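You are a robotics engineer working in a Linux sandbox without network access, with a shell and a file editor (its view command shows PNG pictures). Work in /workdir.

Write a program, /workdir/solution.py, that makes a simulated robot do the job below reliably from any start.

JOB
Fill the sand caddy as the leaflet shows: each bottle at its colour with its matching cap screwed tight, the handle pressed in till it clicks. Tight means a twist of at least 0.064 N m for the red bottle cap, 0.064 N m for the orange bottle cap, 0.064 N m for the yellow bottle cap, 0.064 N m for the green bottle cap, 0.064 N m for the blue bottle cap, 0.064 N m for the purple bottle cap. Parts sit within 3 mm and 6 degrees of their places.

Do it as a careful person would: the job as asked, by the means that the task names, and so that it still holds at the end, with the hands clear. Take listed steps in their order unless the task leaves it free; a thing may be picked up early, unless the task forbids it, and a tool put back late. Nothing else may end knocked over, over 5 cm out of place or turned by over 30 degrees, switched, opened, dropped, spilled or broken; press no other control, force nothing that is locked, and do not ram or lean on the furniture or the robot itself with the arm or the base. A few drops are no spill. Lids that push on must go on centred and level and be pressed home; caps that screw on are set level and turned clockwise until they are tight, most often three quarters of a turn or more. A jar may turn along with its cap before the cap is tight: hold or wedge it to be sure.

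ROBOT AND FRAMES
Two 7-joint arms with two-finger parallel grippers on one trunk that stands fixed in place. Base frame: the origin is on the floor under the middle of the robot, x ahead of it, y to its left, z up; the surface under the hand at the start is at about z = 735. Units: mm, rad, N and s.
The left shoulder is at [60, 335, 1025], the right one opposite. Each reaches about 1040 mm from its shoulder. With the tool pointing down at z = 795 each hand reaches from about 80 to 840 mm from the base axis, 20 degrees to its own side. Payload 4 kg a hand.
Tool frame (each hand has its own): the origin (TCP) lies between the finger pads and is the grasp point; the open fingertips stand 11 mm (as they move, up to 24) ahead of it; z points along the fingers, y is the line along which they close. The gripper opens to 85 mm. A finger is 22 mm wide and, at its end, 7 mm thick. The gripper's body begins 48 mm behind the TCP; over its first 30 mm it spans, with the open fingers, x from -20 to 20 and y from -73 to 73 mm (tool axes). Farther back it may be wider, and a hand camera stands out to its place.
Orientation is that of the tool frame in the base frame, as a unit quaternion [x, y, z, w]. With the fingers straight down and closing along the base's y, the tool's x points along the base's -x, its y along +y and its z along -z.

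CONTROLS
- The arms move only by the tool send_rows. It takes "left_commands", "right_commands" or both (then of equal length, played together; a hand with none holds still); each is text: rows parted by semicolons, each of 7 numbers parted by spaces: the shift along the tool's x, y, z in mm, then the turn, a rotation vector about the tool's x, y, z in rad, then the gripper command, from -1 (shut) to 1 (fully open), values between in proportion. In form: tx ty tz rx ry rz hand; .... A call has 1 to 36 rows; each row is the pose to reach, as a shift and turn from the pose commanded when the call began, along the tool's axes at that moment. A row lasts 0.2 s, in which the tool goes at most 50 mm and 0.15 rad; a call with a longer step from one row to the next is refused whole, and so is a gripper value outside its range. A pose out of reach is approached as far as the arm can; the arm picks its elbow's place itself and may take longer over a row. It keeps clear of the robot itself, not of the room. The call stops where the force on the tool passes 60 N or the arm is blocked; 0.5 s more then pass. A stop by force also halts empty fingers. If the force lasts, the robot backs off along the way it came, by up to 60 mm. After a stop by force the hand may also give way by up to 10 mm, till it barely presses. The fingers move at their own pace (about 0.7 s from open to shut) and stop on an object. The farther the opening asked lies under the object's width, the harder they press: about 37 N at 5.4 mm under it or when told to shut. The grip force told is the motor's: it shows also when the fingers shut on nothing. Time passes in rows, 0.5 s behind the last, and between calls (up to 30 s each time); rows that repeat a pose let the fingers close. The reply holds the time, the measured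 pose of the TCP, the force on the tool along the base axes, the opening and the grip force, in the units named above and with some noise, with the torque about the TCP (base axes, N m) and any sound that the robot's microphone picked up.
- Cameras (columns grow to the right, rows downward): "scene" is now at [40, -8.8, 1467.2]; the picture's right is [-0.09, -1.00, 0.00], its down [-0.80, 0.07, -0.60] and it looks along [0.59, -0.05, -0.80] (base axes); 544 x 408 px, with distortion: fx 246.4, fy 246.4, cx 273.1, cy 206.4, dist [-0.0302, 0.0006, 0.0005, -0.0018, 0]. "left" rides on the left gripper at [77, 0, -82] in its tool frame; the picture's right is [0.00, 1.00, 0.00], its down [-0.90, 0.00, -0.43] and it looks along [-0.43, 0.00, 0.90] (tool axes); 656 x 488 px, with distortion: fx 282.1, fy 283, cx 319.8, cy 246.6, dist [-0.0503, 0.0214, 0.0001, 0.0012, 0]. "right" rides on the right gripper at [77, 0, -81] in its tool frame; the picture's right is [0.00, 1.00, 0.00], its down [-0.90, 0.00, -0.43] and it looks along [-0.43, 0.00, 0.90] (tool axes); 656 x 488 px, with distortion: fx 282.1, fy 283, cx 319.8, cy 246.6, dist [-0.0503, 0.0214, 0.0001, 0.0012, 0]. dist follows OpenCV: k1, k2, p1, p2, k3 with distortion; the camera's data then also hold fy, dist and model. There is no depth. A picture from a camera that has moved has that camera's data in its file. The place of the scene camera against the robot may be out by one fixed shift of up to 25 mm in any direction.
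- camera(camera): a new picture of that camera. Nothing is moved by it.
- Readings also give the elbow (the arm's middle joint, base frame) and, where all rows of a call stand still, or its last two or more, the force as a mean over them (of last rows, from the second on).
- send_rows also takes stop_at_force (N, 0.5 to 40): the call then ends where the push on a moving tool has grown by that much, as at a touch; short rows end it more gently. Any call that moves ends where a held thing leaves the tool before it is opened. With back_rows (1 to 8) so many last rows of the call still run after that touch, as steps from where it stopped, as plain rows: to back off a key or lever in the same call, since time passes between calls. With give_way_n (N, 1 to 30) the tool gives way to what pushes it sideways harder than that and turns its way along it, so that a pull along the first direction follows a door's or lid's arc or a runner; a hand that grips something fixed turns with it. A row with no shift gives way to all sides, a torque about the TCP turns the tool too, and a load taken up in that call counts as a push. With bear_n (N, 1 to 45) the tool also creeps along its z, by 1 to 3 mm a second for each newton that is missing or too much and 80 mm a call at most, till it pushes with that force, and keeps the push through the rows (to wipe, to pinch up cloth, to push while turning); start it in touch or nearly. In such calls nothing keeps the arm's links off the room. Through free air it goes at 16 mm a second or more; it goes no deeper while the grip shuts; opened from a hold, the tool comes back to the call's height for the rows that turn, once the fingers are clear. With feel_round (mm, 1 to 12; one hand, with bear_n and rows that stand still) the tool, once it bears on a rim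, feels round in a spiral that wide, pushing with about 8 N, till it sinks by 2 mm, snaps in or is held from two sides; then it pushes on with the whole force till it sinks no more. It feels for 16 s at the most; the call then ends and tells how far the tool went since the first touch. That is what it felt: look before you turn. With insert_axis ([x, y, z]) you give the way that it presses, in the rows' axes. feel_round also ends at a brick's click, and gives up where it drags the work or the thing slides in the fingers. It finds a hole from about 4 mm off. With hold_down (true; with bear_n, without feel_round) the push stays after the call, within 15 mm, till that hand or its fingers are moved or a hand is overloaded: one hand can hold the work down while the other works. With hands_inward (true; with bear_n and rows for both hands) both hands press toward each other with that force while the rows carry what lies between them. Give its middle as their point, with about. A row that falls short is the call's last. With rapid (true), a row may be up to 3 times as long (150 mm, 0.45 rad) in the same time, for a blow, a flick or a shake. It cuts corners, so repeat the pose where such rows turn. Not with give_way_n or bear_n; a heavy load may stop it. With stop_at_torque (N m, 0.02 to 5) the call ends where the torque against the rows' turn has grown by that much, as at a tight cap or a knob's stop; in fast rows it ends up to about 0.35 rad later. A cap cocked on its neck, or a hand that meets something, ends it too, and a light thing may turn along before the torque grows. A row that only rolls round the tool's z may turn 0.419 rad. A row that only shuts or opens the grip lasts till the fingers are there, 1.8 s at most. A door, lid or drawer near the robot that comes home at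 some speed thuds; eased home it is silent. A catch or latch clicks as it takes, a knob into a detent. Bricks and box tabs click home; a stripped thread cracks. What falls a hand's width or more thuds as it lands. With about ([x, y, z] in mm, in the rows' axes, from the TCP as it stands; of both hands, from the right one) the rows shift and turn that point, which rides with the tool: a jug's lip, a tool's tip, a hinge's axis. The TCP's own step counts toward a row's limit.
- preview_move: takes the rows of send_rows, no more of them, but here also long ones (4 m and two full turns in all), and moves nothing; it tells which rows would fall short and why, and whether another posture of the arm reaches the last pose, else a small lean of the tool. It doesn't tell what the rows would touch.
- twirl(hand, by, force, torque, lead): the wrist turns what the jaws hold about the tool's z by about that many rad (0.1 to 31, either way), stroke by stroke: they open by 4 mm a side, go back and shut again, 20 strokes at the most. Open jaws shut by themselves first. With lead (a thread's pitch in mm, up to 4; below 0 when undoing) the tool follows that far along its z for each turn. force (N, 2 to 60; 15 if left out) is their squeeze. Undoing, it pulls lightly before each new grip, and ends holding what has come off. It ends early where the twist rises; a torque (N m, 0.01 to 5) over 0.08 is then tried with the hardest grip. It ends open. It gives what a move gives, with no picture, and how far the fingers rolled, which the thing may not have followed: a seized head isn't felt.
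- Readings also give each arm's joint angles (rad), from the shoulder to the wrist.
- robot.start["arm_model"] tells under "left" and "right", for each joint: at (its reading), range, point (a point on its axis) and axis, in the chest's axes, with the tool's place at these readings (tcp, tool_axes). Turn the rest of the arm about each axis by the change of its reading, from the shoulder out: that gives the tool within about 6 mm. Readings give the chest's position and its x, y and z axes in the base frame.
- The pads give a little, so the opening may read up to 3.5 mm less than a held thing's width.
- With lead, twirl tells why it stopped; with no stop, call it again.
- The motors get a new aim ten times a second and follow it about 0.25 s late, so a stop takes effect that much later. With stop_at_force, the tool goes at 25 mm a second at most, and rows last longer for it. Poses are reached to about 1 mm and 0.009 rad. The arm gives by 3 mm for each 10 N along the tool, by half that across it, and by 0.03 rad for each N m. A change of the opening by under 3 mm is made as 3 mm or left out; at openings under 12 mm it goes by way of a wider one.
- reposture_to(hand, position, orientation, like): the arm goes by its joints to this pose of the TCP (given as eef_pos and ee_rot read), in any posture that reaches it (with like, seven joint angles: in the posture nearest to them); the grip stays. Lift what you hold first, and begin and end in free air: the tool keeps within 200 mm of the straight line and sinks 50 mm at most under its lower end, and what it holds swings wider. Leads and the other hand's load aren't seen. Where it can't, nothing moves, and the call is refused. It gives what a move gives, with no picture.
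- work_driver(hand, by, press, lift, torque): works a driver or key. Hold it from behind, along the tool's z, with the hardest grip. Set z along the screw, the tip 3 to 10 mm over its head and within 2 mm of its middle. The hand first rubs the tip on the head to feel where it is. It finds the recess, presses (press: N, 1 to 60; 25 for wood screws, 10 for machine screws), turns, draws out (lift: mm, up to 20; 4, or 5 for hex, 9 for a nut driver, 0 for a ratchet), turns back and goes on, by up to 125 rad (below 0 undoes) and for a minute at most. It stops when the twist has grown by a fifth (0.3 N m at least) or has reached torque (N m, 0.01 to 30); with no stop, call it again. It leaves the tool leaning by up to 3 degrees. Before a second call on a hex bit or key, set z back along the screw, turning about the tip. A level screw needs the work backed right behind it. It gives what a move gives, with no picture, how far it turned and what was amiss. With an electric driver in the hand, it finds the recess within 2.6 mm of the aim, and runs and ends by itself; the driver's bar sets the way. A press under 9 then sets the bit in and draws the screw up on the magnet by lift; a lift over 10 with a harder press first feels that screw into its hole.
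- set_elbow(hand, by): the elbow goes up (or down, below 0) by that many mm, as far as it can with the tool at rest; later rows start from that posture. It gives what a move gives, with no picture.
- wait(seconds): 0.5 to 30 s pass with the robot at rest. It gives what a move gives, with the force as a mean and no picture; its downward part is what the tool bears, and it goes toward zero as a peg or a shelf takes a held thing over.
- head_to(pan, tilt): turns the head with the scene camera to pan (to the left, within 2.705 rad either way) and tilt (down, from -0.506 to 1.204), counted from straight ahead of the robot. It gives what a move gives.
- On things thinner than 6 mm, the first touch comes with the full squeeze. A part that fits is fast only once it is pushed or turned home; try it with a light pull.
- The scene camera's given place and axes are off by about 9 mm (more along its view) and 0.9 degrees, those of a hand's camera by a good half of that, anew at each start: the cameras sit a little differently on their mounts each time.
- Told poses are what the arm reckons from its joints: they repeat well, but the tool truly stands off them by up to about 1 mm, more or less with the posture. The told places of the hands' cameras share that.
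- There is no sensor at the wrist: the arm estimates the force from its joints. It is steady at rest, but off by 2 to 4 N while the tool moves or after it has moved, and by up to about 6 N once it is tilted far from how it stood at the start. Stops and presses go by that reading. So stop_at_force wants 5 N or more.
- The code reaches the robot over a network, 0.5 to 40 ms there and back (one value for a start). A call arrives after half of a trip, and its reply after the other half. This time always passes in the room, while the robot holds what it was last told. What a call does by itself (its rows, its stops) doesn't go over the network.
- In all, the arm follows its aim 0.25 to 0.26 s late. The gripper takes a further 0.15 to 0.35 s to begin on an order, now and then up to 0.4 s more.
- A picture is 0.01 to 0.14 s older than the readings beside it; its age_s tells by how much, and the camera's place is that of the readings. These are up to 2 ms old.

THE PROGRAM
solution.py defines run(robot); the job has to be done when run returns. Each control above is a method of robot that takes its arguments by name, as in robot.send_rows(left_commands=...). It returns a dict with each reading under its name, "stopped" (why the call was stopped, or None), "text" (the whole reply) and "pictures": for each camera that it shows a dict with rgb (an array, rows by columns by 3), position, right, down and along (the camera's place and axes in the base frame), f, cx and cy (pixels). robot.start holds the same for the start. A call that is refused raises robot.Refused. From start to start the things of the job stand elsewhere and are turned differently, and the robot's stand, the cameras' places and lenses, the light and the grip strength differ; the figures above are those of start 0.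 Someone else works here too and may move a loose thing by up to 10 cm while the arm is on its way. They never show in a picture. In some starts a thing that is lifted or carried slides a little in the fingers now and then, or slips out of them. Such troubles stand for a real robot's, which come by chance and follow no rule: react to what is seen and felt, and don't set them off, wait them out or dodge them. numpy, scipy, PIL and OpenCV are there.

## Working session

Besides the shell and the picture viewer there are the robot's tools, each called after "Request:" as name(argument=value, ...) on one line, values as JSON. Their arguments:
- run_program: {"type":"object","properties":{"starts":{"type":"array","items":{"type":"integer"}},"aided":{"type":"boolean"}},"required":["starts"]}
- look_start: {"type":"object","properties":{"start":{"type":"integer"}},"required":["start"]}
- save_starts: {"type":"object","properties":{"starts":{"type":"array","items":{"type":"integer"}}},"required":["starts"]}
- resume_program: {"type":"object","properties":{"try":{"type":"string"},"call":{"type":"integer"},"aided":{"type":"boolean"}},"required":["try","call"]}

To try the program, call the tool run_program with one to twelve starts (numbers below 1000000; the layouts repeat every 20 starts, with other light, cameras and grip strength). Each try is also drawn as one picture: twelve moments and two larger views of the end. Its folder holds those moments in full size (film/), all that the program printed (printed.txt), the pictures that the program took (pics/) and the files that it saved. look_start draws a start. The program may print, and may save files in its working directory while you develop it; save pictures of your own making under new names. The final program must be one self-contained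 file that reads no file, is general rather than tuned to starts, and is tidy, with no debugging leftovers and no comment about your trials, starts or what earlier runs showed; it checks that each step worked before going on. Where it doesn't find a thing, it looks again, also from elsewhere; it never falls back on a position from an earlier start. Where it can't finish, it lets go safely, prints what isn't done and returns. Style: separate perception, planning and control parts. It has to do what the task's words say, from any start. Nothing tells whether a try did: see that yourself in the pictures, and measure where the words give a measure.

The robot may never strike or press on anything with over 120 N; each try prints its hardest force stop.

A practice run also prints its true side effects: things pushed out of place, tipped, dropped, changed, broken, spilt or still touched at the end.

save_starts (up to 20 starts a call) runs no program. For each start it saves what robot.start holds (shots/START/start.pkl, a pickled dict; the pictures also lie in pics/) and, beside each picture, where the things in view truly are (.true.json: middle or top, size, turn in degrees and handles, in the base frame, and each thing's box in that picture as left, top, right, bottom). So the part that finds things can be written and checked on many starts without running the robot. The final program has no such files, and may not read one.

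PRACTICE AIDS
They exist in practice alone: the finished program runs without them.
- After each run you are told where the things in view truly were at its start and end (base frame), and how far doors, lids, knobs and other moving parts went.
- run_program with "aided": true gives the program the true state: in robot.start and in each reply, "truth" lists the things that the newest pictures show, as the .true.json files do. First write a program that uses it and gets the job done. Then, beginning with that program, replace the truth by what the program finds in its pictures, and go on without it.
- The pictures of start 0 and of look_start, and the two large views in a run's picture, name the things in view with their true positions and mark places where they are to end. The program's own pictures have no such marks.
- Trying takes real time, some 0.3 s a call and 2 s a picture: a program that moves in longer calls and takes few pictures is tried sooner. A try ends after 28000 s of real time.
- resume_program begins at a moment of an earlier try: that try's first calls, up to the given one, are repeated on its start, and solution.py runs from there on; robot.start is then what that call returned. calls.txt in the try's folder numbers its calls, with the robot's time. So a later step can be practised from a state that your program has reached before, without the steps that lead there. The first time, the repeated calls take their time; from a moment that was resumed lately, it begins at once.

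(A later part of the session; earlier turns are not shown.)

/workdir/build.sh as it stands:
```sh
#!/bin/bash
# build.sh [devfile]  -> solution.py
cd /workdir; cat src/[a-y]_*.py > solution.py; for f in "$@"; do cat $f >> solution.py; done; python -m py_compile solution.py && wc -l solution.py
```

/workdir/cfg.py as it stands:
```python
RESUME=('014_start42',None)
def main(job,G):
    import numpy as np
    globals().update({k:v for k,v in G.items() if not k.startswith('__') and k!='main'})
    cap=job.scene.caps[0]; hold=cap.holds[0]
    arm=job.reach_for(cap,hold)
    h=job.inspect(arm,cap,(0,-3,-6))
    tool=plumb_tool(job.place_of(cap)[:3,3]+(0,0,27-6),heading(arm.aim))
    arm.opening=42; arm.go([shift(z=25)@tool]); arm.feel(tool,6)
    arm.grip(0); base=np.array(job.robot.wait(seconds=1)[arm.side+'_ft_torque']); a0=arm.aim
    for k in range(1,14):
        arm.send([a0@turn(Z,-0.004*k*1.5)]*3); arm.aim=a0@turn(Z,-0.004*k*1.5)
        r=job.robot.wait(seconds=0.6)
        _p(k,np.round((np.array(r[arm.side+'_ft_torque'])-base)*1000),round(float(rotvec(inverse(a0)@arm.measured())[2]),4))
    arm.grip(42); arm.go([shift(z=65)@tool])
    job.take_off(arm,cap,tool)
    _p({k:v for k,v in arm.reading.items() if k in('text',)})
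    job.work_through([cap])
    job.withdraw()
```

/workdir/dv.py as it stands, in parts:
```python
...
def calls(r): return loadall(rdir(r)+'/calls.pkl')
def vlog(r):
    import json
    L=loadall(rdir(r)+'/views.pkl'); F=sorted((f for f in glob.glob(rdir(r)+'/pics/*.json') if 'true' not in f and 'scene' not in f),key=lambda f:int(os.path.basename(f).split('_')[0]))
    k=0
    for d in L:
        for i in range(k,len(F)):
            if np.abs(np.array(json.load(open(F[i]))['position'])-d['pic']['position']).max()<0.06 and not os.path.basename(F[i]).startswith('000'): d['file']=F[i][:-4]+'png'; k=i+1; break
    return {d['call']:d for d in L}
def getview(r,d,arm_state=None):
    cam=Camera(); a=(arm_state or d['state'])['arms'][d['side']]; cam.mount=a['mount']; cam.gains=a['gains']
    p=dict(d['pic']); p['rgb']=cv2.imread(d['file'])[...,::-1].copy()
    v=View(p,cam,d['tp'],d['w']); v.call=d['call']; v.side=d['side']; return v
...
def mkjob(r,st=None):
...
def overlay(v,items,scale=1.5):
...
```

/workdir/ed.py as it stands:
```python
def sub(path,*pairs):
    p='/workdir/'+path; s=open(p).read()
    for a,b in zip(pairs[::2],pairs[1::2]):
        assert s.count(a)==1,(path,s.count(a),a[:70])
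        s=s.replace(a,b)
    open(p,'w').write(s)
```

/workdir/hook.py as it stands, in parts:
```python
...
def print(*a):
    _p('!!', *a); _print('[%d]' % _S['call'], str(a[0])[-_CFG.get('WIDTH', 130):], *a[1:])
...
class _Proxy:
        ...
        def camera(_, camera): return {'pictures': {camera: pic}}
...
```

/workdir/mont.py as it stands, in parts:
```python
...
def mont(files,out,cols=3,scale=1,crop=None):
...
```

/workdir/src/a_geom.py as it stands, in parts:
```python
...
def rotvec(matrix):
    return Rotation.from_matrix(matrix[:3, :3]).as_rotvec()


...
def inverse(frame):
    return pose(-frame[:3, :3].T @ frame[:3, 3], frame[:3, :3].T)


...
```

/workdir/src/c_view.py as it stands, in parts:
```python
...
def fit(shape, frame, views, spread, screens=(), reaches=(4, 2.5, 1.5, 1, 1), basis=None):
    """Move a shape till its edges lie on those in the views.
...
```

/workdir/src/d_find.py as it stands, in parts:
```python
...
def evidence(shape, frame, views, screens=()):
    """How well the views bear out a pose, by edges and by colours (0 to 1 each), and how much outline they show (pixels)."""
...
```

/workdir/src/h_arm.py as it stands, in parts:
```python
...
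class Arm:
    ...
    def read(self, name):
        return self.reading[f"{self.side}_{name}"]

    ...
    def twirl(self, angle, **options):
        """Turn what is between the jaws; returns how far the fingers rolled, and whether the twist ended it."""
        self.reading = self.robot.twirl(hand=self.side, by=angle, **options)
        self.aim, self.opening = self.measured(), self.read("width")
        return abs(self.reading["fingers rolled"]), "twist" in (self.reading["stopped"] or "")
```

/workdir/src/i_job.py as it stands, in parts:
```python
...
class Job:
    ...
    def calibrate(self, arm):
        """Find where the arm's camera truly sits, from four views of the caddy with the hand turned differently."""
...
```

```bash
cd /workdir; sed -i "s/('014_start42',None)/('014_start42',147)/" cfg.py; sed -n 143,150p runs/014_start42/calls.txt | cut -c1-150; python - <<'E'
exec(open('dv.py').read())
print([c['reply']['text'] for c in calls('014_start42') if c['name']=='twirl'][0][:900])
E
```

```text
143 303.4 s send_rows
144 305.1 s send_rows
145 371.2 s twirl
146 372.1 s send_rows
147 372.1 s camera
148 375.6 s send_rows
149 376.4 s send_rows
150 376.4 s camera
time_s: 371.2
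left_eef_pos: [330.2, 400.2, 1001.9]
left_ee_rot: [1.0, 0.0, 0.0, -0.001]
left_ft_force: [-1.1, 1.3, 0.1]
left_mean force: [-1.07, 1.39, 0.01]
left_ft_torque: [-0.18, -0.1, 0.16]
left_width: 52.1
left_finger_force: 0.1
left_joint angles: [-0.187, -0.014, 0.07, 2.026, 0.002, 1.127, 0.257]
left_elbow: [53.2, 334.0, 1445.9]
right_eef_pos: [579.4, 63.5, 829.1]
right_ee_rot: [0.956, 0.293, 0.004, 0.001]
right_ft_force: [-2.1, -0.4, -0.6]
right_mean force: [-1.97, -0.47, -0.64]
right_ft_torque: [-0.03, -0.28, 0.06]
right_width: 42.4
right_finger_force: 0.1
right_joint angles: [0.579, 1.018, -0.183, 0.922, 0.173, 1.21, -0.143]
right_elbow: [362.0, -138.8, 1247.0]
chest position: [0.0, -0.1, 1024.9]
chest axes: [[1.0, 0.0, 0.0], [0.0, 1.0, 0.0], [0.0, 0.0, 1.0]]
head pan, tilt: [-0.024, 0.888]
fingers rolled: 12.409
strokes: 7
stopped: the twist at the wrist rose to the torque aske
```

Request:
resume_program(try="014_start42", call=147, aided=true)

```text
start 42: the program ran to its end; ended at 560 s after 52 calls; force stops 0; side effects: none; picture: runs/015_start42/film.png
truly, at the start (base frame, mm): sand caddy middle [595.0, -27.0, 749.0], turned -81.0 degrees; red sand bottle middle [661.0, 226.0, 782.0], turned 1.0 degrees; orange sand bottle middle [502.0, 134.0, 782.0], turned 94.0 degrees; yellow sand bottle middle [595.0, 257.0, 782.0], turned -90.0 degrees; green sand bottle middle [711.0, 77.0, 752.0], turned 129.0 degrees; blue sand bottle middle [511.0, 292.0, 782.0], turned 81.0 degrees; purple sand bottle middle [566.0, 162.0, 782.0], turned 154.0 degrees; white sand funnel middle [695.0, -190.0, 776.0], turned -70.0 degrees; pink sand spoon middle [670.0, -250.0, 797.0], turned -90.0 degrees; teal sand brush middle [670.0, -290.0, 799.0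], turned -90.0 degrees; red bottle cap middle [515.0, -270.0, 753.0], turned -90.0 degrees; orange bottle cap middle [567.0, -320.0, 753.0], turned 65.0 degrees; yellow bottle cap middle [619.0, -201.0, 753.0], turned -19.0 degrees; green bottle cap middle [525.0, -179.0, 753.0], turned 169.0 degrees; blue bottle cap middle [515.0, -336.0, 753.0], turned -90.0 degrees; purple bottle cap middle [609.0, -261.0, 753.0], turned 54.0 degrees
truly, at the end (base frame, mm): sand caddy middle [533.0, -6.0, 749.0], turned -86.0 degrees; red sand bottle middle [579.0, 64.0, 780.0], turned 4.0 degrees; orange sand bottle middle [584.0, -3.0, 780.0], turned 94.0 degrees; yellow sand bottle middle [590.0, -68.0, 780.0], turned -86.0 degrees; green sand bottle middle [711.0, 77.0, 752.0], turned 129.0 degrees; blue sand bottle middle [511.0, 292.0, 782.0], turned 81.0 degrees; purple sand bottle middle [566.0, 162.0, 782.0], turned 154.0 degrees; white sand funnel middle [695.0, -190.0, 776.0], turned -70.0 degrees; pink sand spoon middle [670.0, -250.0, 797.0], turned -90.0 degrees; teal sand brush middle [670.0, -290.0, 799.0], turned -90.0 degrees; red bottle cap middle [579.0, 64.0, 812.0], turned 111.0 degrees; orange bottle cap middle [567.0, -320.0, 753.0], turned 65.0 degrees; yellow bottle cap middle [619.0, -201.0, 753.0], turned -19.0 degrees; green bottle cap middle [525.0, -179.0, 753.0], turned 169.0 degrees; blue bottle cap middle [515.0, -336.0, 753.0], turned -90.0 degrees; purple bottle cap middle [609.0, -261.0, 753.0], turned 54.0 degrees
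```

```bash
cd /workdir; cut -c1-200 runs/015_start42/log.txt | grep -v "^left_\|^right_"; python - <<'E'
exec(open('dv.py').read())
for c in calls('015_start42'):
    if c['name']=='twirl': print(c['args'],{k:v for k,v in c['reply'].items() if k in('stopped','fingers rolled','strokes','right_width','right_finger_force','right_eef_pos','heard')})
E
```

```text
[ 148    0.0] inspect -> red cap -6.67 [579.6  63.2 811.7] t0.4 h-0 err[ 0.6 -0.8 -0.3] t0 h-68
[ 150  375.1] feel -> short 0.6 f [-1.4  0.2  0.7]
[ 151  376.7] grip -> width 28.3 force 38.2
[ 154  380.4] 1 [-70.  50.  20.] -0.008
[ 156  382.6] 2 [-100.   50.   50.] -0.008
[ 158  384.8] 3 [-90. -30.  40.] -0.0181
[ 160  387.0] 4 [-10.  60.  20.] -0.027
[ 162  389.2] 5 [-30.   0. -50.] -0.0308
[ 164  391.4] 6 [-50.  10. -50.] -0.0333
[ 166  393.6] 7 [-50.  30. -80.] -0.039
[ 168  395.8] 8 [-40.  20. -80.] -0.0434
[ 170  398.0] 9 [-20.  20. -50.] -0.0497
[ 172  400.2] 10 [-40.  20. -40.] -0.0542
[ 174  402.4] 11 [-10. -70. -20.] -0.0605
[ 176  404.6] 12 [-20. -20. -10.] -0.0668
[ 178  406.8] 13 [-60.  30. -10.] -0.0776
[ 180  408.8] take_off right red cap [579.9  62.7 830.4]
[ 181  411.9]  feel -> short 0.8 f [-2.  -0.5 -0.7]
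[ 182  471.4]     ~ twirl it has come off its thread and is still held 
[ 182  471.4]  twirl -> (12.57 False)
[ 183  472.1]  grip -> width 28.3 force 37.9
[ 184  477.6] {'text': "time_s: 477.6\nleft_eef_pos: [330.0, 400.2, 1001.8]\nleft_ee_rot: [1.0, 0.0, 0.0, -0.001]\nleft_ft_force: [-0.4, 1.0, -0.1]\nleft_ft_torque: [-0.29, -0.08, 0.02]\nleft_width: 5
[ 184  477.6] install red cap
[ 184  477.6]  set_in right <right [579.6  63.1 836.4] lean0 o46 c0.3>
[ 186  478.6]    in_hand -> red cap rating 1.12 moved [0.8 0.3 2. ] turned [ 0.   3.2 -0. ]
[ 186  478.6]   line_up -> red cap home [580.8  63.3 838.4] caddy [534.7  -7.6 749. ] t0.0 h-85 err[-0.3  0.4  0. ] t0 h-84
[ 188  479.6]    in_hand -> red cap rating 1.17 moved [-0.1  0.1  0.1] turned [ 0.  -0.5 -0. ]
[ 188  479.6]   line_up -> red cap home [580.8  63.4 838.5] caddy [534.6  -7.5 749. ] t0.0 h-85 err[-0.4  0.5  0. ] t0 h-84
[ 190  483.0]      ~ send_rows stopped in row 9 (right hand): touch 
[ 190  483.0]   feel -> short 5.2 f [-1.   0.1  0.6]
[ 192  486.0]  screw_on red cap
[ 193  486.0]   inspect -> red cap -0.17 [580.5  62.9 818.2] t0.5 h-0 err[ 0.5 -0.1  0.2] t0 h114
[ 195  488.7]   feel -> short 1.2 f [-1.5 -0.3  0.6]
[ 196  554.8]      ~ twirl the twist at the wrist rose to the torque asked for 
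[ 196  554.8]   twirl -> (12.41 True)
[ 198  555.7]   inspect -> red cap -5.69 [580.5  63.6 812.7] t0.4 h0 err[ 1.5 -0.4  0.7] t0 h111
[ 198  555.7] withdraw
[ 199  559.7] END cpu 2 mem 120 MB
{'hand': 'right', 'by': -16, 'force': 20, 'lead': -3.0} {'stopped': 'it has come off its thread and is still held', 'right_eef_pos': [579.0, 61.4, 843.4], 'right_width': 28.3, 'right_finger_force': 38.0, 'fingers rolled': -12.566, 'strokes': 5}
{'hand': 'right', 'by': 20, 'force': 10, 'lead': 3.0, 'torque': 0.09} {'stopped': 'the twist at the wrist rose to the torque asked for', 'right_eef_pos': [579.7, 63.3, 830.2], 'right_width': 42.4, 'right_finger_force': 0.1, 'fingers rolled': 12.409, 'strokes': 7}
```

```bash
cd /workdir; echo > cfg.py; python - <<'E'
from ed import sub
sub('src/h_arm.py','"twist" in (self.reading["stopped"] or "")','"rose to the torque" in (self.reading["stopped"] or "")')
E
./build.sh hook.py; free -m
```

```text
2145 solution.py
               total        used        free      shared  buff/cache   available
Mem:            3984         346        3597          13         265        3637
Swap:              0           0           0
```

Request:
run_program(starts=[64,66,67,68,70,71,72,73,75,76,78], aided=true)

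```text
start 64: the program ran to its end; ended at 1211 s after 592 calls; force stops 0; side effects: none; picture: runs/016_start64/film.png
truly, at the start (base frame, mm): sand caddy middle [552.0, -18.0, 749.0], turned -116.0 degrees; red sand bottle middle [687.0, 243.0, 782.0], turned -42.0 degrees; orange sand bottle middle [486.0, 198.0, 782.0], turned 127.0 degrees; yellow sand bottle middle [609.0, 261.0, 782.0], turned -108.0 degrees; green sand bottle middle [657.0, 176.0, 782.0], turned -90.0 degrees; blue sand bottle middle [491.0, 295.0, 782.0], turned 88.0 degrees; purple sand bottle middle [583.0, 151.0, 782.0], turned -14.0 degrees; white sand funnel middle [670.0, -196.0, 779.0], turned -90.0 degrees; pink sand spoon middle [670.0, -251.0, 797.0], turned -90.0 degrees; teal sand brush middle [670.0, -291.0, 799.0], turned -90.0 degrees; red bottle cap middle [515.0, -271.0, 753.0], turned -90.0 degrees; orange bottle cap middle [599.0, -369.0, 753.0], turned 160.0 degrees; yellow bottle cap middle [581.0, -205.0, 753.0], turned -90.0 degrees; green bottle cap middle [485.0, -220.0, 753.0], turned -89.0 degrees; blue bottle cap middle [515.0, -337.0, 753.0], turned -90.0 degrees; purple bottle cap middle [569.0, -298.0, 753.0], turned 79.0 degrees
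truly, at the end (base frame, mm): sand caddy middle [553.0, -18.0, 749.0], turned -117.0 degrees; red sand bottle middle [629.0, 18.0, 780.0], turned -26.0 degrees; orange sand bottle middle [599.0, -41.0, 780.0], turned 154.0 degrees; yellow sand bottle middle [569.0, -100.0, 780.0], turned -116.0 degrees; green sand bottle middle [536.0, 65.0, 780.0], turned -117.0 degrees; blue sand bottle middle [506.0, 6.0, 780.0], turned 64.0 degrees; purple sand bottle middle [476.0, -53.0, 780.0], turned -26.0 degrees; white sand funnel middle [583.0, 42.0, 773.0], turned -102.0 degrees; pink sand spoon middle [530.0, -64.0, 791.0], turned -103.0 degrees; teal sand brush middle [514.0, -94.0, 793.0], turned -147.0 degrees; red bottle cap middle [629.0, 18.0, 812.0], turned -56.0 degrees; orange bottle cap middle [599.0, -41.0, 812.0], turned -129.0 degrees; yellow bottle cap middle [569.0, -100.0, 812.0], turned -86.0 degrees; green bottle cap middle [536.0, 65.0, 812.0], turned -71.0 degrees; blue bottle cap middle [506.0, 6.0, 812.0], turned -57.0 degrees; purple bottle cap middle [476.0, -53.0, 812.0], turned 99.0 degrees
[228] Trying to put in the purple bottle: the purple bottle has turned in the hand.
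[277] Trying to put in the purple bottle: the purple bottle did not go in.
[298] Trying to put in the purple bottle: the purple bottle has turned in the hand.
[347] Trying to put in the purple bottle: the purple bottle did not go in.
[368] Trying to put in the purple bottle: the purple bottle has turned in the hand.
[417] Trying to put in the purple bottle: the purple bottle did not go in.
[592] The caddy is filled.

start 66: the program ran to its end; ended at 167 s after 74 calls; force stops 0; side effects: none; picture: runs/016_start66/film.png
truly, at the start (base frame, mm): sand caddy middle [648.0, 36.0, 749.0], turned -161.0 degrees; red sand bottle middle [716.0, 327.0, 782.0], turned -171.0 degrees; orange sand bottle middle [595.0, 244.0, 782.0], turned 94.0 degrees; yellow sand bottle middle [649.0, 281.0, 782.0], turned 127.0 degrees; green sand bottle middle [751.0, 190.0, 782.0], turned 6.0 degrees; blue sand bottle middle [545.0, 346.0, 782.0], turned -1.0 degrees; purple sand bottle middle [645.0, 223.0, 782.0], turned -90.0 degrees; white sand funnel middle [740.0, -151.0, 776.0], turned 86.0 degrees; pink sand spoon middle [720.0, -200.0, 797.0], turned -90.0 degrees; teal sand brush middle [720.0, -240.0, 799.0], turned -90.0 degrees; red bottle cap middle [549.0, -198.0, 753.0], turned -6.0 degrees; orange bottle cap middle [631.0, -286.0, 753.0], turned -90.0 degrees; yellow bottle cap middle [631.0, -154.0, 753.0], turned -90.0 degrees; green bottle cap middle [565.0, -154.0, 753.0], turned -90.0 degrees; blue bottle cap middle [565.0, -286.0, 753.0], turned -90.0 degrees; purple bottle cap middle [612.0, -196.0, 753.0], turned -179.0 degrees
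truly, at the end (base frame, mm): sand caddy middle [648.0, 36.0, 749.0], turned -161.0 degrees; red sand bottle middle [716.0, 327.0, 782.0], turned -171.0 degrees; orange sand bottle middle [595.0, 244.0, 782.0], turned 94.0 degrees; yellow sand bottle middle [649.0, 281.0, 782.0], turned 127.0 degrees; green sand bottle middle [751.0, 190.0, 782.0], turned 6.0 degrees; blue sand bottle middle [545.0, 346.0, 782.0], turned -1.0 degrees; purple sand bottle middle [645.0, 223.0, 782.0], turned -90.0 degrees; white sand funnel middle [740.0, -151.0, 776.0], turned 86.0 degrees; pink sand spoon middle [720.0, -200.0, 797.0], turned -90.0 degrees; teal sand brush middle [720.0, -240.0, 799.0], turned -90.0 degrees; red bottle cap middle [549.0, -198.0, 753.0], turned -6.0 degrees; orange bottle cap middle [631.0, -286.0, 753.0], turned -90.0 degrees; yellow bottle cap middle [631.0, -154.0, 753.0], turned -90.0 degrees; green bottle cap middle [565.0, -154.0, 753.0], turned -90.0 degrees; blue bottle cap middle [565.0, -286.0, 753.0], turned -90.0 degrees; purple bottle cap middle [612.0, -196.0, 753.0], turned -179.0 degrees
[38] Trying to get the bearings of the right camera: the right camera's views of the caddy disagree.
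[55] Trying to get the bearings of the right camera: the right camera's views of the caddy disagree.
[72] Trying to get the bearings of the right camera: the right camera's views of the caddy disagree.
[74] Gave up: could not get the bearings of the right camera.
[74] , orange cap, yellow cap, green bottle, blue bottle, purple bottle, green cap, blue cap, purple cap, brush, spoon, funnel, handle.

start 67: the program ran to its end; ended at 1104 s after 454 calls; force stops 0; side effects: none; picture: runs/016_start67/film.png
truly, at the start (base frame, mm): sand caddy middle [575.0, 85.0, 749.0], turned -107.0 degrees; red sand bottle middle [673.0, 357.0, 782.0], turned -90.0 degrees; orange sand bottle middle [495.0, 294.0, 782.0], turned 140.0 degrees; yellow sand bottle middle [620.0, 397.0, 782.0], turned 146.0 degrees; green sand bottle middle [690.0, 249.0, 782.0], turned 79.0 degrees; blue sand bottle middle [492.0, 388.0, 782.0], turned 97.0 degrees; purple sand bottle middle [592.0, 300.0, 782.0], turned 65.0 degrees; white sand funnel middle [694.0, -95.0, 776.0], turned -179.0 degrees; pink sand spoon middle [670.0, -150.0, 797.0], turned -90.0 degrees; teal sand brush middle [670.0, -190.0, 799.0], turned -90.0 degrees; red bottle cap middle [515.0, -170.0, 753.0], turned -90.0 degrees; orange bottle cap middle [600.0, -261.0, 753.0], turned 144.0 degrees; yellow bottle cap middle [569.0, -91.0, 753.0], turned 103.0 degrees; green bottle cap middle [515.0, -104.0, 753.0], turned -90.0 degrees; blue bottle cap middle [515.0, -236.0, 753.0], turned -90.0 degrees; purple bottle cap middle [621.0, -157.0, 753.0], turned -137.0 degrees
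truly, at the end (base frame, mm): sand caddy middle [477.0, 66.0, 749.0], turned -106.0 degrees; red sand bottle middle [545.0, 115.0, 780.0], turned -106.0 degrees; orange sand bottle middle [526.0, 51.0, 780.0], turned 163.0 degrees; yellow sand bottle middle [507.0, -12.0, 780.0], turned 164.0 degrees; green sand bottle middle [445.0, 144.0, 780.0], turned 75.0 degrees; blue sand bottle middle [426.0, 80.0, 780.0], turned 74.0 degrees; purple sand bottle middle [408.0, 18.0, 780.0], turned 74.0 degrees; white sand funnel middle [496.0, 130.0, 773.0], turned 179.0 degrees; pink sand spoon middle [461.0, 17.0, 791.0], turned -105.0 degrees; teal sand brush middle [452.0, -16.0, 793.0], turned -136.0 degrees; red bottle cap middle [545.0, 115.0, 812.0], turned -61.0 degrees; orange bottle cap middle [526.0, 51.0, 812.0], turned -142.0 degrees; yellow bottle cap middle [507.0, -12.0, 812.0], turned 102.0 degrees; green bottle cap middle [445.0, 144.0, 812.0], turned -75.0 degrees; blue bottle cap middle [426.0, 80.0, 812.0], turned -61.0 degrees; purple bottle cap middle [408.0, 18.0, 812.0], turned -158.0 degrees
[20] Trying to get the bearings of the left camera: the left camera's views of the caddy disagree.
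[127] Trying to put in the orange bottle: something near the orange bottle has been moved.
[141] Trying to put in the orange bottle: something near the orange bottle has been moved.
[454] The caddy is filled.

start 68: the program ran to its end; ended at 1093 s after 470 calls; force stops 0; side effects: none; picture: runs/016_start68/film.png
truly, at the start (base frame, mm): sand caddy middle [605.0, -33.0, 749.0], turned -4.0 degrees; red sand bottle middle [695.0, 245.0, 782.0], turned 51.0 degrees; orange sand bottle middle [541.0, 183.0, 782.0], turned -118.0 degrees; yellow sand bottle middle [621.0, 260.0, 782.0], turned -176.0 degrees; green sand bottle middle [690.0, 157.0, 782.0], turned 5.0 degrees; blue sand bottle middle [543.0, 259.0, 782.0], turned 73.0 degrees; purple sand bottle middle [621.0, 189.0, 782.0], turned 8.0 degrees; white sand funnel middle [670.0, -195.0, 779.0], turned -90.0 degrees; pink sand spoon middle [670.0, -250.0, 797.0], turned -90.0 degrees; teal sand brush middle [670.0, -290.0, 799.0], turned -90.0 degrees; red bottle cap middle [533.0, -273.0, 753.0], turned -148.0 degrees; orange bottle cap middle [581.0, -336.0, 753.0], turned -90.0 degrees; yellow bottle cap middle [607.0, -207.0, 753.0], turned -23.0 degrees; green bottle cap middle [508.0, -211.0, 753.0], turned 1.0 degrees; blue bottle cap middle [529.0, -360.0, 753.0], turned -66.0 degrees; purple bottle cap middle [581.0, -270.0, 753.0], turned -90.0 degrees
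truly, at the end (base frame, mm): sand caddy middle [524.0, -13.0, 749.0], turned -4.0 degrees; red sand bottle middle [463.0, 44.0, 780.0], turned 88.0 degrees; orange sand bottle middle [528.0, 39.0, 780.0], turned -94.0 degrees; yellow sand bottle middle [594.0, 33.0, 780.0], turned 175.0 degrees; green sand bottle middle [454.0, -60.0, 780.0], turned -4.0 degrees; blue sand bottle middle [520.0, -65.0, 780.0], turned 86.0 degrees; purple sand bottle middle [586.0, -70.0, 780.0], turned -3.0 degrees; white sand funnel middle [459.0, -8.0, 773.0], turned -50.0 degrees; pink sand spoon middle [576.0, -17.0, 791.0], turned 178.0 degrees; teal sand brush middle [611.0, -20.0, 793.0], turned 6.0 degrees; red bottle cap middle [463.0, 44.0, 812.0], turned -105.0 degrees; orange bottle cap middle [528.0, 39.0, 812.0], turned -49.0 degrees; yellow bottle cap middle [594.0, 33.0, 812.0], turned 3.0 degrees; green bottle cap middle [454.0, -60.0, 812.0], turned 12.0 degrees; blue bottle cap middle [520.0, -65.0, 812.0], turned -41.0 degrees; purple bottle cap middle [586.0, -70.0, 812.0], turned -64.0 degrees
[200] Trying to put in the yellow cap: the fingers missed the yellow cap.
[470] The caddy is filled.

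start 70: the program ran to its end; ended at 160 s after 70 calls; force stops 0; side effects: none; picture: runs/016_start70/film.png
truly, at the start (base frame, mm): sand caddy middle [566.0, -14.0, 749.0], turned -82.0 degrees; red sand bottle middle [682.0, 263.0, 782.0], turned -36.0 degrees; orange sand bottle middle [536.0, 143.0, 782.0], turned -66.0 degrees; yellow sand bottle middle [595.0, 257.0, 782.0], turned -90.0 degrees; green sand bottle middle [673.0, 173.0, 782.0], turned -90.0 degrees; blue sand bottle middle [485.0, 233.0, 782.0], turned 19.0 degrees; purple sand bottle middle [595.0, 173.0, 782.0], turned -90.0 degrees; white sand funnel middle [697.0, -172.0, 776.0], turned 99.0 degrees; pink sand spoon middle [670.0, -250.0, 797.0], turned -90.0 degrees; teal sand brush middle [670.0, -290.0, 799.0], turned -90.0 degrees; red bottle cap middle [529.0, -272.0, 753.0], turned -134.0 degrees; orange bottle cap middle [597.0, -335.0, 753.0], turned -3.0 degrees; yellow bottle cap middle [607.0, -219.0, 753.0], turned 28.0 degrees; green bottle cap middle [532.0, -199.0, 753.0], turned 24.0 degrees; blue bottle cap middle [524.0, -346.0, 753.0], turned 17.0 degrees; purple bottle cap middle [630.0, -290.0, 753.0], turned -93.0 degrees
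truly, at the end (base frame, mm): sand caddy middle [566.0, -14.0, 749.0], turned -82.0 degrees; red sand bottle middle [682.0, 263.0, 782.0], turned -36.0 degrees; orange sand bottle middle [536.0, 143.0, 782.0], turned -66.0 degrees; yellow sand bottle middle [595.0, 257.0, 782.0], turned -90.0 degrees; green sand bottle middle [673.0, 173.0, 782.0], turned -90.0 degrees; blue sand bottle middle [485.0, 233.0, 782.0], turned 19.0 degrees; purple sand bottle middle [595.0, 173.0, 782.0], turned -90.0 degrees; white sand funnel middle [697.0, -172.0, 776.0], turned 99.0 degrees; pink sand spoon middle [670.0, -250.0, 797.0], turned -90.0 degrees; teal sand brush middle [670.0, -290.0, 799.0], turned -90.0 degrees; red bottle cap middle [529.0, -272.0, 753.0], turned -134.0 degrees; orange bottle cap middle [597.0, -335.0, 753.0], turned -3.0 degrees; yellow bottle cap middle [607.0, -219.0, 753.0], turned 28.0 degrees; green bottle cap middle [532.0, -199.0, 753.0], turned 24.0 degrees; blue bottle cap middle [524.0, -346.0, 753.0], turned 17.0 degrees; purple bottle cap middle [630.0, -290.0, 753.0], turned -93.0 degrees
[36] Trying to get the bearings of the right camera: the right camera's views of the caddy disagree.
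[51] Trying to get the bearings of the right camera: the right camera's views of the caddy disagree.
[68] Trying to get the bearings of the right camera: the right camera's views of the caddy disagree.
[70] Gave up: could not get the bearings of the right camera.
[70] , orange cap, yellow cap, green bottle, blue bottle, purple bottle, green cap, blue cap, purple cap, brush, spoon, funnel, handle.

start 71: the program ran to its end; ended at 1281 s after 516 calls; force stops 0; side effects: none; picture: runs/016_start71/film.png
truly, at the start (base frame, mm): sand caddy middle [715.0, -133.0, 749.0], turned -102.0 degrees; red sand bottle middle [782.0, 189.0, 782.0], turned 139.0 degrees; orange sand bottle middle [583.0, 101.0, 782.0], turned -105.0 degrees; yellow sand bottle middle [724.0, 164.0, 782.0], turned 176.0 degrees; green sand bottle middle [755.0, 105.0, 782.0], turned -153.0 degrees; blue sand bottle middle [634.0, 144.0, 782.0], turned 99.0 degrees; purple sand bottle middle [678.0, 71.0, 782.0], turned -96.0 degrees; white sand funnel middle [747.0, -297.0, 776.0], turned -117.0 degrees; pink sand spoon middle [770.0, -350.0, 797.0], turned -90.0 degrees; teal sand brush middle [770.0, -390.0, 799.0], turned -90.0 degrees; red bottle cap middle [615.0, -370.0, 753.0], turned -90.0 degrees; orange bottle cap middle [681.0, -436.0, 753.0], turned -90.0 degrees; yellow bottle cap middle [681.0, -304.0, 753.0], turned -90.0 degrees; green bottle cap middle [595.0, -285.0, 753.0], turned -138.0 degrees; blue bottle cap middle [634.0, -435.0, 753.0], turned -159.0 degrees; purple bottle cap middle [681.0, -370.0, 753.0], turned -90.0 degrees
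truly, at the end (base frame, mm): sand caddy middle [505.0, -68.0, 749.0], turned -122.0 degrees; red sand bottle middle [585.0, -40.0, 780.0], turned 149.0 degrees; orange sand bottle middle [549.0, -96.0, 780.0], turned -122.0 degrees; yellow sand bottle middle [514.0, -152.0, 780.0], turned 148.0 degrees; green sand bottle middle [497.0, 15.0, 780.0], turned 149.0 degrees; blue sand bottle middle [462.0, -40.0, 780.0], turned 59.0 degrees; purple sand bottle middle [426.0, -96.0, 780.0], turned -122.0 degrees; white sand funnel middle [747.0, -297.0, 776.0], turned -117.0 degrees; pink sand spoon middle [447.0, 79.0, 738.0], turned -34.0 degrees; teal sand brush middle [460.0, -141.0, 793.0], turned 27.0 degrees; red bottle cap middle [585.0, -40.0, 812.0], turned -62.0 degrees; orange bottle cap middle [549.0, -96.0, 812.0], turned -16.0 degrees; yellow bottle cap middle [514.0, -152.0, 812.0], turned -62.0 degrees; green bottle cap middle [497.0, 15.0, 812.0], turned -108.0 degrees; blue bottle cap middle [462.0, -40.0, 812.0], turned -99.0 degrees; purple bottle cap middle [426.0, -96.0, 812.0], turned -62.0 degrees
[73] Trying to draw the caddy near: the fingers did not get a hold on the caddy.
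[81] Trying to draw the caddy near: the caddy was not where it had been.
[393] Trying to put in the spoon: no way to get at the spoon.
[404] Trying to put in the spoon: no way to get at the spoon.
[415] Trying to put in the spoon: no way to get at the spoon.
[426] Trying to put in the spoon: no way to get at the spoon.
[437] Trying to put in the spoon: no way to get at the spoon.
[448] Trying to put in the spoon: no way to get at the spoon.
[459] Trying to put in the spoon: no way to get at the spoon.
[471] Trying to put in the spoon: no way to get at the spoon.
[482] Trying to put in the spoon: no way to get at the spoon.
[493] Trying to put in the spoon: no way to get at the spoon.
[504] Trying to put in the spoon: no way to get at the spoon.
[515] Trying to put in the spoon: no way to get at the spoon.
[516] Gave up: could not put in the spoon.
[516] Not done: spoon, funnel, handle.

start 72: the program ran to its end; ended at 131 s after 55 calls; force stops 0; side effects: none; picture: runs/016_start72/film.png
truly, at the start (base frame, mm): sand caddy middle [584.0, -20.0, 749.0], turned 114.0 degrees; red sand bottle middle [676.0, 263.0, 782.0], turned -90.0 degrees; orange sand bottle middle [500.0, 202.0, 782.0], turned 145.0 degrees; yellow sand bottle middle [598.0, 263.0, 782.0], turned -90.0 degrees; green sand bottle middle [676.0, 202.0, 782.0], turned 118.0 degrees; blue sand bottle middle [538.0, 286.0, 782.0], turned 35.0 degrees; purple sand bottle middle [570.0, 208.0, 782.0], turned -67.0 degrees; white sand funnel middle [670.0, -195.0, 779.0], turned -90.0 degrees; pink sand spoon middle [670.0, -250.0, 797.0], turned -90.0 degrees; teal sand brush middle [670.0, -290.0, 799.0], turned -90.0 degrees; red bottle cap middle [522.0, -251.0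, 753.0], turned -68.0 degrees; orange bottle cap middle [619.0, -330.0, 753.0], turned -83.0 degrees; yellow bottle cap middle [599.0, -214.0, 753.0], turned 116.0 degrees; green bottle cap middle [514.0, -190.0, 753.0], turned 32.0 degrees; blue bottle cap middle [515.0, -336.0, 753.0], turned -90.0 degrees; purple bottle cap middle [623.0, -276.0, 753.0], turned -101.0 degrees
truly, at the end (base frame, mm): sand caddy middle [584.0, -20.0, 749.0], turned 114.0 degrees; red sand bottle middle [676.0, 263.0, 782.0], turned -90.0 degrees; orange sand bottle middle [500.0, 202.0, 782.0], turned 145.0 degrees; yellow sand bottle middle [598.0, 263.0, 782.0], turned -90.0 degrees; green sand bottle middle [676.0, 202.0, 782.0], turned 118.0 degrees; blue sand bottle middle [538.0, 286.0, 782.0], turned 35.0 degrees; purple sand bottle middle [570.0, 208.0, 782.0], turned -67.0 degrees; white sand funnel middle [670.0, -195.0, 779.0], turned -90.0 degrees; pink sand spoon middle [670.0, -250.0, 797.0], turned -90.0 degrees; teal sand brush middle [670.0, -290.0, 799.0], turned -90.0 degrees; red bottle cap middle [522.0, -251.0, 753.0], turned -68.0 degrees; orange bottle cap middle [619.0, -330.0, 753.0], turned -83.0 degrees; yellow bottle cap middle [599.0, -214.0, 753.0], turned 116.0 degrees; green bottle cap middle [514.0, -190.0, 753.0], turned 32.0 degrees; blue bottle cap middle [515.0, -336.0, 753.0], turned -90.0 degrees; purple bottle cap middle [623.0, -276.0, 753.0], turned -101.0 degrees
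[19] Trying to get the bearings of the left camera: the left camera's views of the caddy disagree.
[36] Trying to get the bearings of the left camera: the left camera's views of the caddy disagree.
[53] Trying to get the bearings of the left camera: the left camera's views of the caddy disagree.
[55] Gave up: could not get the bearings of the left camera.
[55] , orange cap, yellow cap, green bottle, blue bottle, purple bottle, green cap, blue cap, purple cap, brush, spoon, funnel, handle.

start 73: the program ran to its end; ended at 1006 s after 420 calls; force stops 0; side effects: none; picture: runs/016_start73/film.png
truly, at the start (base frame, mm): sand caddy middle [552.0, -5.0, 749.0], turned 13.0 degrees; red sand bottle middle [706.0, 257.0, 782.0], turned -62.0 degrees; orange sand bottle middle [517.0, 173.0, 782.0], turned -90.0 degrees; yellow sand bottle middle [616.0, 263.0, 782.0], turned -25.0 degrees; green sand bottle middle [635.0, 177.0, 782.0], turned 143.0 degrees; blue sand bottle middle [560.0, 351.0, 752.0], turned 158.0 degrees; purple sand bottle middle [572.0, 199.0, 782.0], turned -57.0 degrees; white sand funnel middle [670.0, -195.0, 779.0], turned -90.0 degrees; pink sand spoon middle [670.0, -250.0, 797.0], turned -90.0 degrees; teal sand brush middle [670.0, -290.0, 799.0], turned -90.0 degrees; red bottle cap middle [508.0, -248.0, 753.0], turned -2.0 degrees; orange bottle cap middle [564.0, -363.0, 753.0], turned 17.0 degrees; yellow bottle cap middle [601.0, -216.0, 753.0], turned 15.0 degrees; green bottle cap middle [515.0, -204.0, 753.0], turned -90.0 degrees; blue bottle cap middle [515.0, -336.0, 753.0], turned -90.0 degrees; purple bottle cap middle [587.0, -262.0, 753.0], turned -4.0 degrees
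truly, at the end (base frame, mm): sand caddy middle [551.0, -5.0, 749.0], turned 13.0 degrees; red sand bottle middle [476.0, 31.0, 780.0], turned -166.0 degrees; orange sand bottle middle [540.0, 45.0, 780.0], turned -78.0 degrees; yellow sand bottle middle [605.0, 60.0, 780.0], turned 13.0 degrees; green sand bottle middle [498.0, -70.0, 780.0], turned 103.0 degrees; blue sand bottle middle [563.0, -56.0, 780.0], turned 13.0 degrees; purple sand bottle middle [627.0, -42.0, 780.0], turned -77.0 degrees; white sand funnel middle [487.0, -19.0, 773.0], turned -33.0 degrees; pink sand spoon middle [602.0, 6.0, 791.0], turned -166.0 degrees; teal sand brush middle [635.0, 13.0, 793.0], turned 13.0 degrees; red bottle cap middle [476.0, 31.0, 812.0], turned -3.0 degrees; orange bottle cap middle [540.0, 45.0, 812.0], turned 58.0 degrees; yellow bottle cap middle [605.0, 60.0, 812.0], turned 13.0 degrees; green bottle cap middle [498.0, -70.0, 812.0], turned -77.0 degrees; blue bottle cap middle [563.0, -56.0, 812.0], turned -79.0 degrees; purple bottle cap middle [627.0, -42.0, 812.0], turned 25.0 degrees
[420] The caddy is filled.

start 75: the program ran to its end; ended at 1093 s after 465 calls; force stops 0; side effects: none; picture: runs/016_start75/film.png
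truly, at the start (base frame, mm): sand caddy middle [564.0, -70.0, 749.0], turned 28.0 degrees; red sand bottle middle [661.0, 196.0, 782.0], turned 56.0 degrees; orange sand bottle middle [513.0, 102.0, 782.0], turned 82.0 degrees; yellow sand bottle middle [630.0, 305.0, 752.0], turned 169.0 degrees; green sand bottle middle [702.0, 117.0, 782.0], turned 128.0 degrees; blue sand bottle middle [483.0, 244.0, 782.0], turned -100.0 degrees; purple sand bottle middle [563.0, 168.0, 782.0], turned -84.0 degrees; white sand funnel middle [700.0, -256.0, 776.0], turned 1.0 degrees; pink sand spoon middle [670.0, -300.0, 797.0], turned -90.0 degrees; teal sand brush middle [670.0, -340.0, 799.0], turned -90.0 degrees; red bottle cap middle [515.0, -320.0, 753.0], turned -90.0 degrees; orange bottle cap middle [621.0, -366.0, 753.0], turned 104.0 degrees; yellow bottle cap middle [602.0, -252.0, 753.0], turned -41.0 degrees; green bottle cap middle [515.0, -254.0, 753.0], turned -90.0 degrees; blue bottle cap middle [515.0, -386.0, 753.0], turned -90.0 degrees; purple bottle cap middle [588.0, -310.0, 753.0], turned 110.0 degrees
truly, at the end (base frame, mm): sand caddy middle [503.0, -68.0, 749.0], turned 29.0 degrees; red sand bottle middle [420.0, -54.0, 780.0], turned 30.0 degrees; orange sand bottle middle [478.0, -23.0, 780.0], turned 29.0 degrees; yellow sand bottle middle [535.0, 10.0, 780.0], turned 28.0 degrees; green sand bottle middle [470.0, -145.0, 780.0], turned 119.0 degrees; blue sand bottle middle [528.0, -114.0, 780.0], turned -151.0 degrees; purple sand bottle middle [586.0, -82.0, 780.0], turned 29.0 degrees; white sand funnel middle [445.0, -99.0, 773.0], turned 104.0 degrees; pink sand spoon middle [548.0, -42.0, 791.0], turned -152.0 degrees; teal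 sand brush middle [579.0, -26.0, 793.0], turned -151.0 degrees; red bottle cap middle [420.0, -54.0, 812.0], turned -45.0 degrees; orange bottle cap middle [478.0, -23.0, 812.0], turned -62.0 degrees; yellow bottle cap middle [535.0, 10.0, 812.0], turned -27.0 degrees; green bottle cap middle [470.0, -145.0, 812.0], turned -76.0 degrees; blue bottle cap middle [528.0, -114.0, 812.0], turned -72.0 degrees; purple bottle cap middle [586.0, -82.0, 812.0], turned 139.0 degrees
[276] Trying to put in the purple bottle: the purple bottle left the left hand.
[465] The caddy is filled.

start 76: the program ran to its end; ended at 1070 s after 447 calls; force stops 0; side effects: none; picture: runs/016_start76/film.png
truly, at the start (base frame, mm): sand caddy middle [593.0, -9.0, 749.0], turned 95.0 degrees; red sand bottle middle [677.0, 245.0, 782.0], turned -53.0 degrees; orange sand bottle middle [497.0, 190.0, 782.0], turned 150.0 degrees; yellow sand bottle middle [579.0, 293.0, 782.0], turned -178.0 degrees; green sand bottle middle [672.0, 176.0, 782.0], turned 174.0 degrees; blue sand bottle middle [498.0, 254.0, 782.0], turned -44.0 degrees; purple sand bottle middle [566.0, 156.0, 782.0], turned -78.0 degrees; white sand funnel middle [646.0, -188.0, 776.0], turned 122.0 degrees; pink sand spoon middle [670.0, -250.0, 797.0], turned -90.0 degrees; teal sand brush middle [670.0, -290.0, 799.0], turned -90.0 degrees; red bottle cap middle [515.0, -270.0, 753.0], turned -90.0 degrees; orange bottle cap middle [581.0, -336.0, 753.0], turned -90.0 degrees; yellow bottle cap middle [581.0, -204.0, 753.0], turned -90.0 degrees; green bottle cap middle [489.0, -193.0, 753.0], turned -154.0 degrees; blue bottle cap middle [528.0, -352.0, 753.0], turned -168.0 degrees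; purple bottle cap middle [608.0, -259.0, 753.0], turned 114.0 degrees
truly, at the end (base frame, mm): sand caddy middle [534.0, -9.0, 749.0], turned 94.0 degrees; red sand bottle middle [486.0, -79.0, 780.0], turned -86.0 degrees; orange sand bottle middle [482.0, -13.0, 780.0], turned -175.0 degrees; yellow sand bottle middle [477.0, 52.0, 780.0], turned -177.0 degrees; green sand bottle middle [590.0, -71.0, 780.0], turned -174.0 degrees; blue sand bottle middle [585.0, -5.0, 780.0], turned 5.0 degrees; purple sand bottle middle [580.0, 61.0, 780.0], turned -85.0 degrees; white sand funnel middle [539.0, -75.0, 773.0], turned 141.0 degrees; pink sand spoon middle [530.0, 42.0, 791.0], turned -86.0 degrees; teal sand brush middle [528.0, 77.0, 793.0], turned -140.0 degrees; red bottle cap middle [486.0, -79.0, 812.0], turned -71.0 degrees; orange bottle cap middle [482.0, -13.0, 812.0], turned -54.0 degrees; yellow bottle cap middle [477.0, 52.0, 812.0], turned -57.0 degrees; green bottle cap middle [590.0, -71.0, 812.0], turned -132.0 degrees; blue bottle cap middle [585.0, -5.0, 812.0], turned -146.0 degrees; purple bottle cap middle [580.0, 61.0, 812.0], turned 134.0 degrees
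[447] The caddy is filled.

start 78: the program ran to its end; ended at 1407 s after 600 calls; force stops 0; side effects: none; picture: runs/016_start78/film.png
truly, at the start (base frame, mm): sand caddy middle [673.0, -79.0, 749.0], turned 150.0 degrees; red sand bottle middle [756.0, 212.0, 782.0], turned 85.0 degrees; orange sand bottle middle [612.0, 149.0, 782.0], turned 46.0 degrees; yellow sand bottle middle [679.0, 216.0, 782.0], turned 0.0 degrees; green sand bottle middle [754.0, 126.0, 782.0], turned 145.0 degrees; blue sand bottle middle [602.0, 224.0, 782.0], turned 75.0 degrees; purple sand bottle middle [682.0, 122.0, 782.0], turned -78.0 degrees; white sand funnel middle [770.0, -245.0, 779.0], turned -90.0 degrees; pink sand spoon middle [770.0, -300.0, 797.0], turned -90.0 degrees; teal sand brush middle [770.0, -340.0, 799.0], turned -90.0 degrees; red bottle cap middle [615.0, -320.0, 753.0], turned -90.0 degrees; orange bottle cap middle [692.0, -412.0, 753.0], turned 112.0 degrees; yellow bottle cap middle [665.0, -233.0, 753.0], turned 54.0 degrees; green bottle cap middle [587.0, -232.0, 753.0], turned -2.0 degrees; blue bottle cap middle [615.0, -386.0, 753.0], turned -90.0 degrees; purple bottle cap middle [680.0, -362.0, 753.0], turned -89.0 degrees
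truly, at the end (base frame, mm): sand caddy middle [533.0, -19.0, 749.0], turned 150.0 degrees; red sand bottle middle [563.0, -98.0, 780.0], turned 61.0 degrees; orange sand bottle middle [506.0, -65.0, 780.0], turned 62.0 degrees; yellow sand bottle middle [449.0, -31.0, 780.0], turned -29.0 degrees; green sand bottle middle [616.0, -8.0, 780.0], turned 150.0 degrees; blue sand bottle middle [559.0, 26.0, 780.0], turned 60.0 degrees; purple sand bottle middle [502.0, 59.0, 780.0], turned -121.0 degrees; white sand funnel middle [770.0, -245.0, 779.0], turned -90.0 degrees; pink sand spoon middle [455.0, -159.0, 738.0], turned -138.0 degrees; teal sand brush middle [459.0, 24.0, 793.0], turned 45.0 degrees; red bottle cap middle [563.0, -98.0, 812.0], turned -59.0 degrees; orange bottle cap middle [506.0, -65.0, 812.0], turned 173.0 degrees; yellow bottle cap middle [449.0, -31.0, 812.0], turned 79.0 degrees; green bottle cap middle [616.0, -8.0, 812.0], turned 14.0 degrees; blue bottle cap middle [559.0, 26.0, 812.0], turned 165.0 degrees; purple bottle cap middle [502.0, 59.0, 812.0], turned -60.0 degrees
[98] Trying to put in the red bottle: the red bottle left the left hand.
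[119] Trying to put in the red bottle: the red bottle left the left hand.
[338] Trying to put in the blue cap: the blue cap left the right hand.
[472] Trying to put in the spoon: no way to get at the spoon.
[483] Trying to put in the spoon: no way to get at the spoon.
[494] Trying to put in the spoon: no way to get at the spoon.
[505] Trying to put in the spoon: no way to get at the spoon.
[516] Trying to put in the spoon: no way to get at the spoon.
[527] Trying to put in the spoon: no way to get at the spoon.
[538] Trying to put in the spoon: no way to get at the spoon.
[549] Trying to put in the spoon: no way to get at the spoon.
[560] Trying to put in the spoon: no way to get at the spoon.
[573] Trying to put in the spoon: no way to get at the spoon.
[586] Trying to put in the spoon: no way to get at the spoon.
[599] Trying to put in the spoon: no way to get at the spoon.
[600] Gave up: could not put in the spoon.
[600] Not done: spoon, funnel, handle.
```

```bash
cd /workdir; for s in 66 70 72 67; do grep -h 'find_large -> caddy\|calibrate\|!!' runs/016_start$s/log.txt | head -5 | cut -c1-170; done; cat > q1.py <<'E'
exec(open('dv.py').read())
ims=[]
for r,k0 in (('016_start66',38),('016_start70',36),('016_start72',19),('016_start67',20)):
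    L=vlog(r); ks=[k for k in L if k<=k0][-4:]
    j=mkjob(r,L[ks[-1]]['state']); s=j.scene
    V=[getview(r,L[k]) for k in ks]
    for v in V: v.camera=V[0].camera
    fr=[fit(s.caddy.shape,s.caddy.frame,[v],(20,20,0,0,0,0.1),reaches=(18,14,10,7,5)) for v in V]
    ims+=[overlay(v,[(s.caddy.shape,f)],0.6) for v,f in zip(V,fr)]
    for _ in range(3): fr=[calibrate(V[0].camera,V,s.caddy.shape,fr)]*4
    print(r,[round(evidence(s.caddy.shape,fr[0],[v])[0],2) for v in V],(inverse(V[0].camera.nominal)@V[0].camera.mount)[:3,3],np.degrees(rotvec(inverse(V[0].camera.nominal)@V[0].camera.mount)),fr[0][:3,3])
mont(ims,'v/a.png',4)
E
OMP_NUM_THREADS=1 python q1.py
```

```text
[   9   27.2]  find_large -> caddy True [647.1  35.8 749. ] t0.0 h-160 err[-0.9 -0.2  0. ] t0 h-161
[  19   50.4]  calibrate -> left [ 0.1 -1.1  6.8] [-0.1 -0.  -0.1] caddy [648.6  35.9 749. ] t0.0 h-160 err[ 0.6 -0.1  0. ] t0 h-161
[  28   70.9]  find_large -> caddy True [655.2  43.6 749. ] t0.0 h-160 err[7.2 7.6 0. ] t0 h-161
[  38   93.1]   find_large -> caddy True [656.   38.5 749. ] t0.0 h-160 err[8.  2.5 0. ] t0 h-161
[  38   93.1]  !! Trying to get the bearings of the right camera: the right camera's views of the caddy disagree.
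[   8   24.5]  find_large -> caddy True [567.1 -15.  749. ] t0.0 h-82 err[ 1.1 -1.   0. ] t0 h-82
[  17   44.7]  calibrate -> left [ 1.6 -4.4 -4.6] [-0.7 -0.1  0.5] caddy [565.5 -13.4 749. ] t0.0 h-82 err[-0.5  0.6  0. ] t0 h-82
[  25   63.2]  find_large -> caddy True [564.8  -6.7 749. ] t0.0 h-83 err[-1.2  7.3  0. ] t0 h-82
[  36   89.0]   find_large -> caddy True [567.9  -7.4 749. ] t0.0 h-83 err[1.9 6.6 0. ] t0 h-82
[  36   89.0]  !! Trying to get the bearings of the right camera: the right camera's views of the caddy disagree.
[   9   26.4]  find_large -> caddy True [575.9 -15.4 749. ] t0.0 h114 err[-8.1  4.6  0. ] t0 h114
[  19   50.0]   find_large -> caddy True [573.5 -18.5 749. ] t0.0 h114 err[-10.5   1.5   0. ] t0 h114
[  19   50.0]  !! Trying to get the bearings of the left camera: the left camera's views of the caddy disagree.
[  26   61.1]  find_large -> caddy True [575.8 -15.6 749. ] t0.0 h114 err[-8.2  4.4  0. ] t0 h114
[  36   84.5]   find_large -> caddy True [573.4 -18.5 749. ] t0.0 h114 err[-10.6   1.5   0. ] t0 h114
[   9   27.2]  find_large -> caddy True [585.   77.2 749. ] t0.0 h-107 err[10.  -7.8  0. ] t0 h-107
[  20   53.0]   find_large -> caddy True [585.2  83.7 749. ] t0.0 h-107 err[10.2 -1.3  0. ] t0 h-107
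[  20   53.0]  !! Trying to get the bearings of the left camera: the left camera's views of the caddy disagree.
[  26   60.5]  find_large -> caddy True [585.4  77.6 749. ] t0.0 h-107 err[10.4 -7.4  0. ] t0 h-107
[  35   79.8]  calibrate -> left [ 5.6 -0.6 -7.2] [0.8 0.1 0.3] caddy [575.2  84.6 749. ] t0.0 h-107 err[ 0.2 -0.4  0. ] t0 h-107
016_start66 [np.float64(0.09), np.float64(0.1), np.float64(0.47), np.float64(0.77)] [ 3.35  2.   -8.84] [ 0.21  0.04 -1.59] [653.14  42.33 734.98]
016_start70 [np.float64(0.42), np.float64(0.34), np.float64(0.36), np.float64(0.34)] [-20.09  -1.72   2.19] [0.17 3.45 2.02] [566.31 -15.47 735.15]
016_start72 [np.float64(0.15), np.float64(0.74), np.float64(0.49), np.float64(0.82)] [-9.97 -0.2  13.09] [-0.11  1.89 -3.38] [583.21 -19.16 735.33]
016_start67 [np.float64(0.85), np.float64(0.88), np.float64(0.8), np.float64(0.57)] [ 4.88 -0.23 -7.04] [0.77 0.15 0.31] [574.82  84.48 734.88]
```

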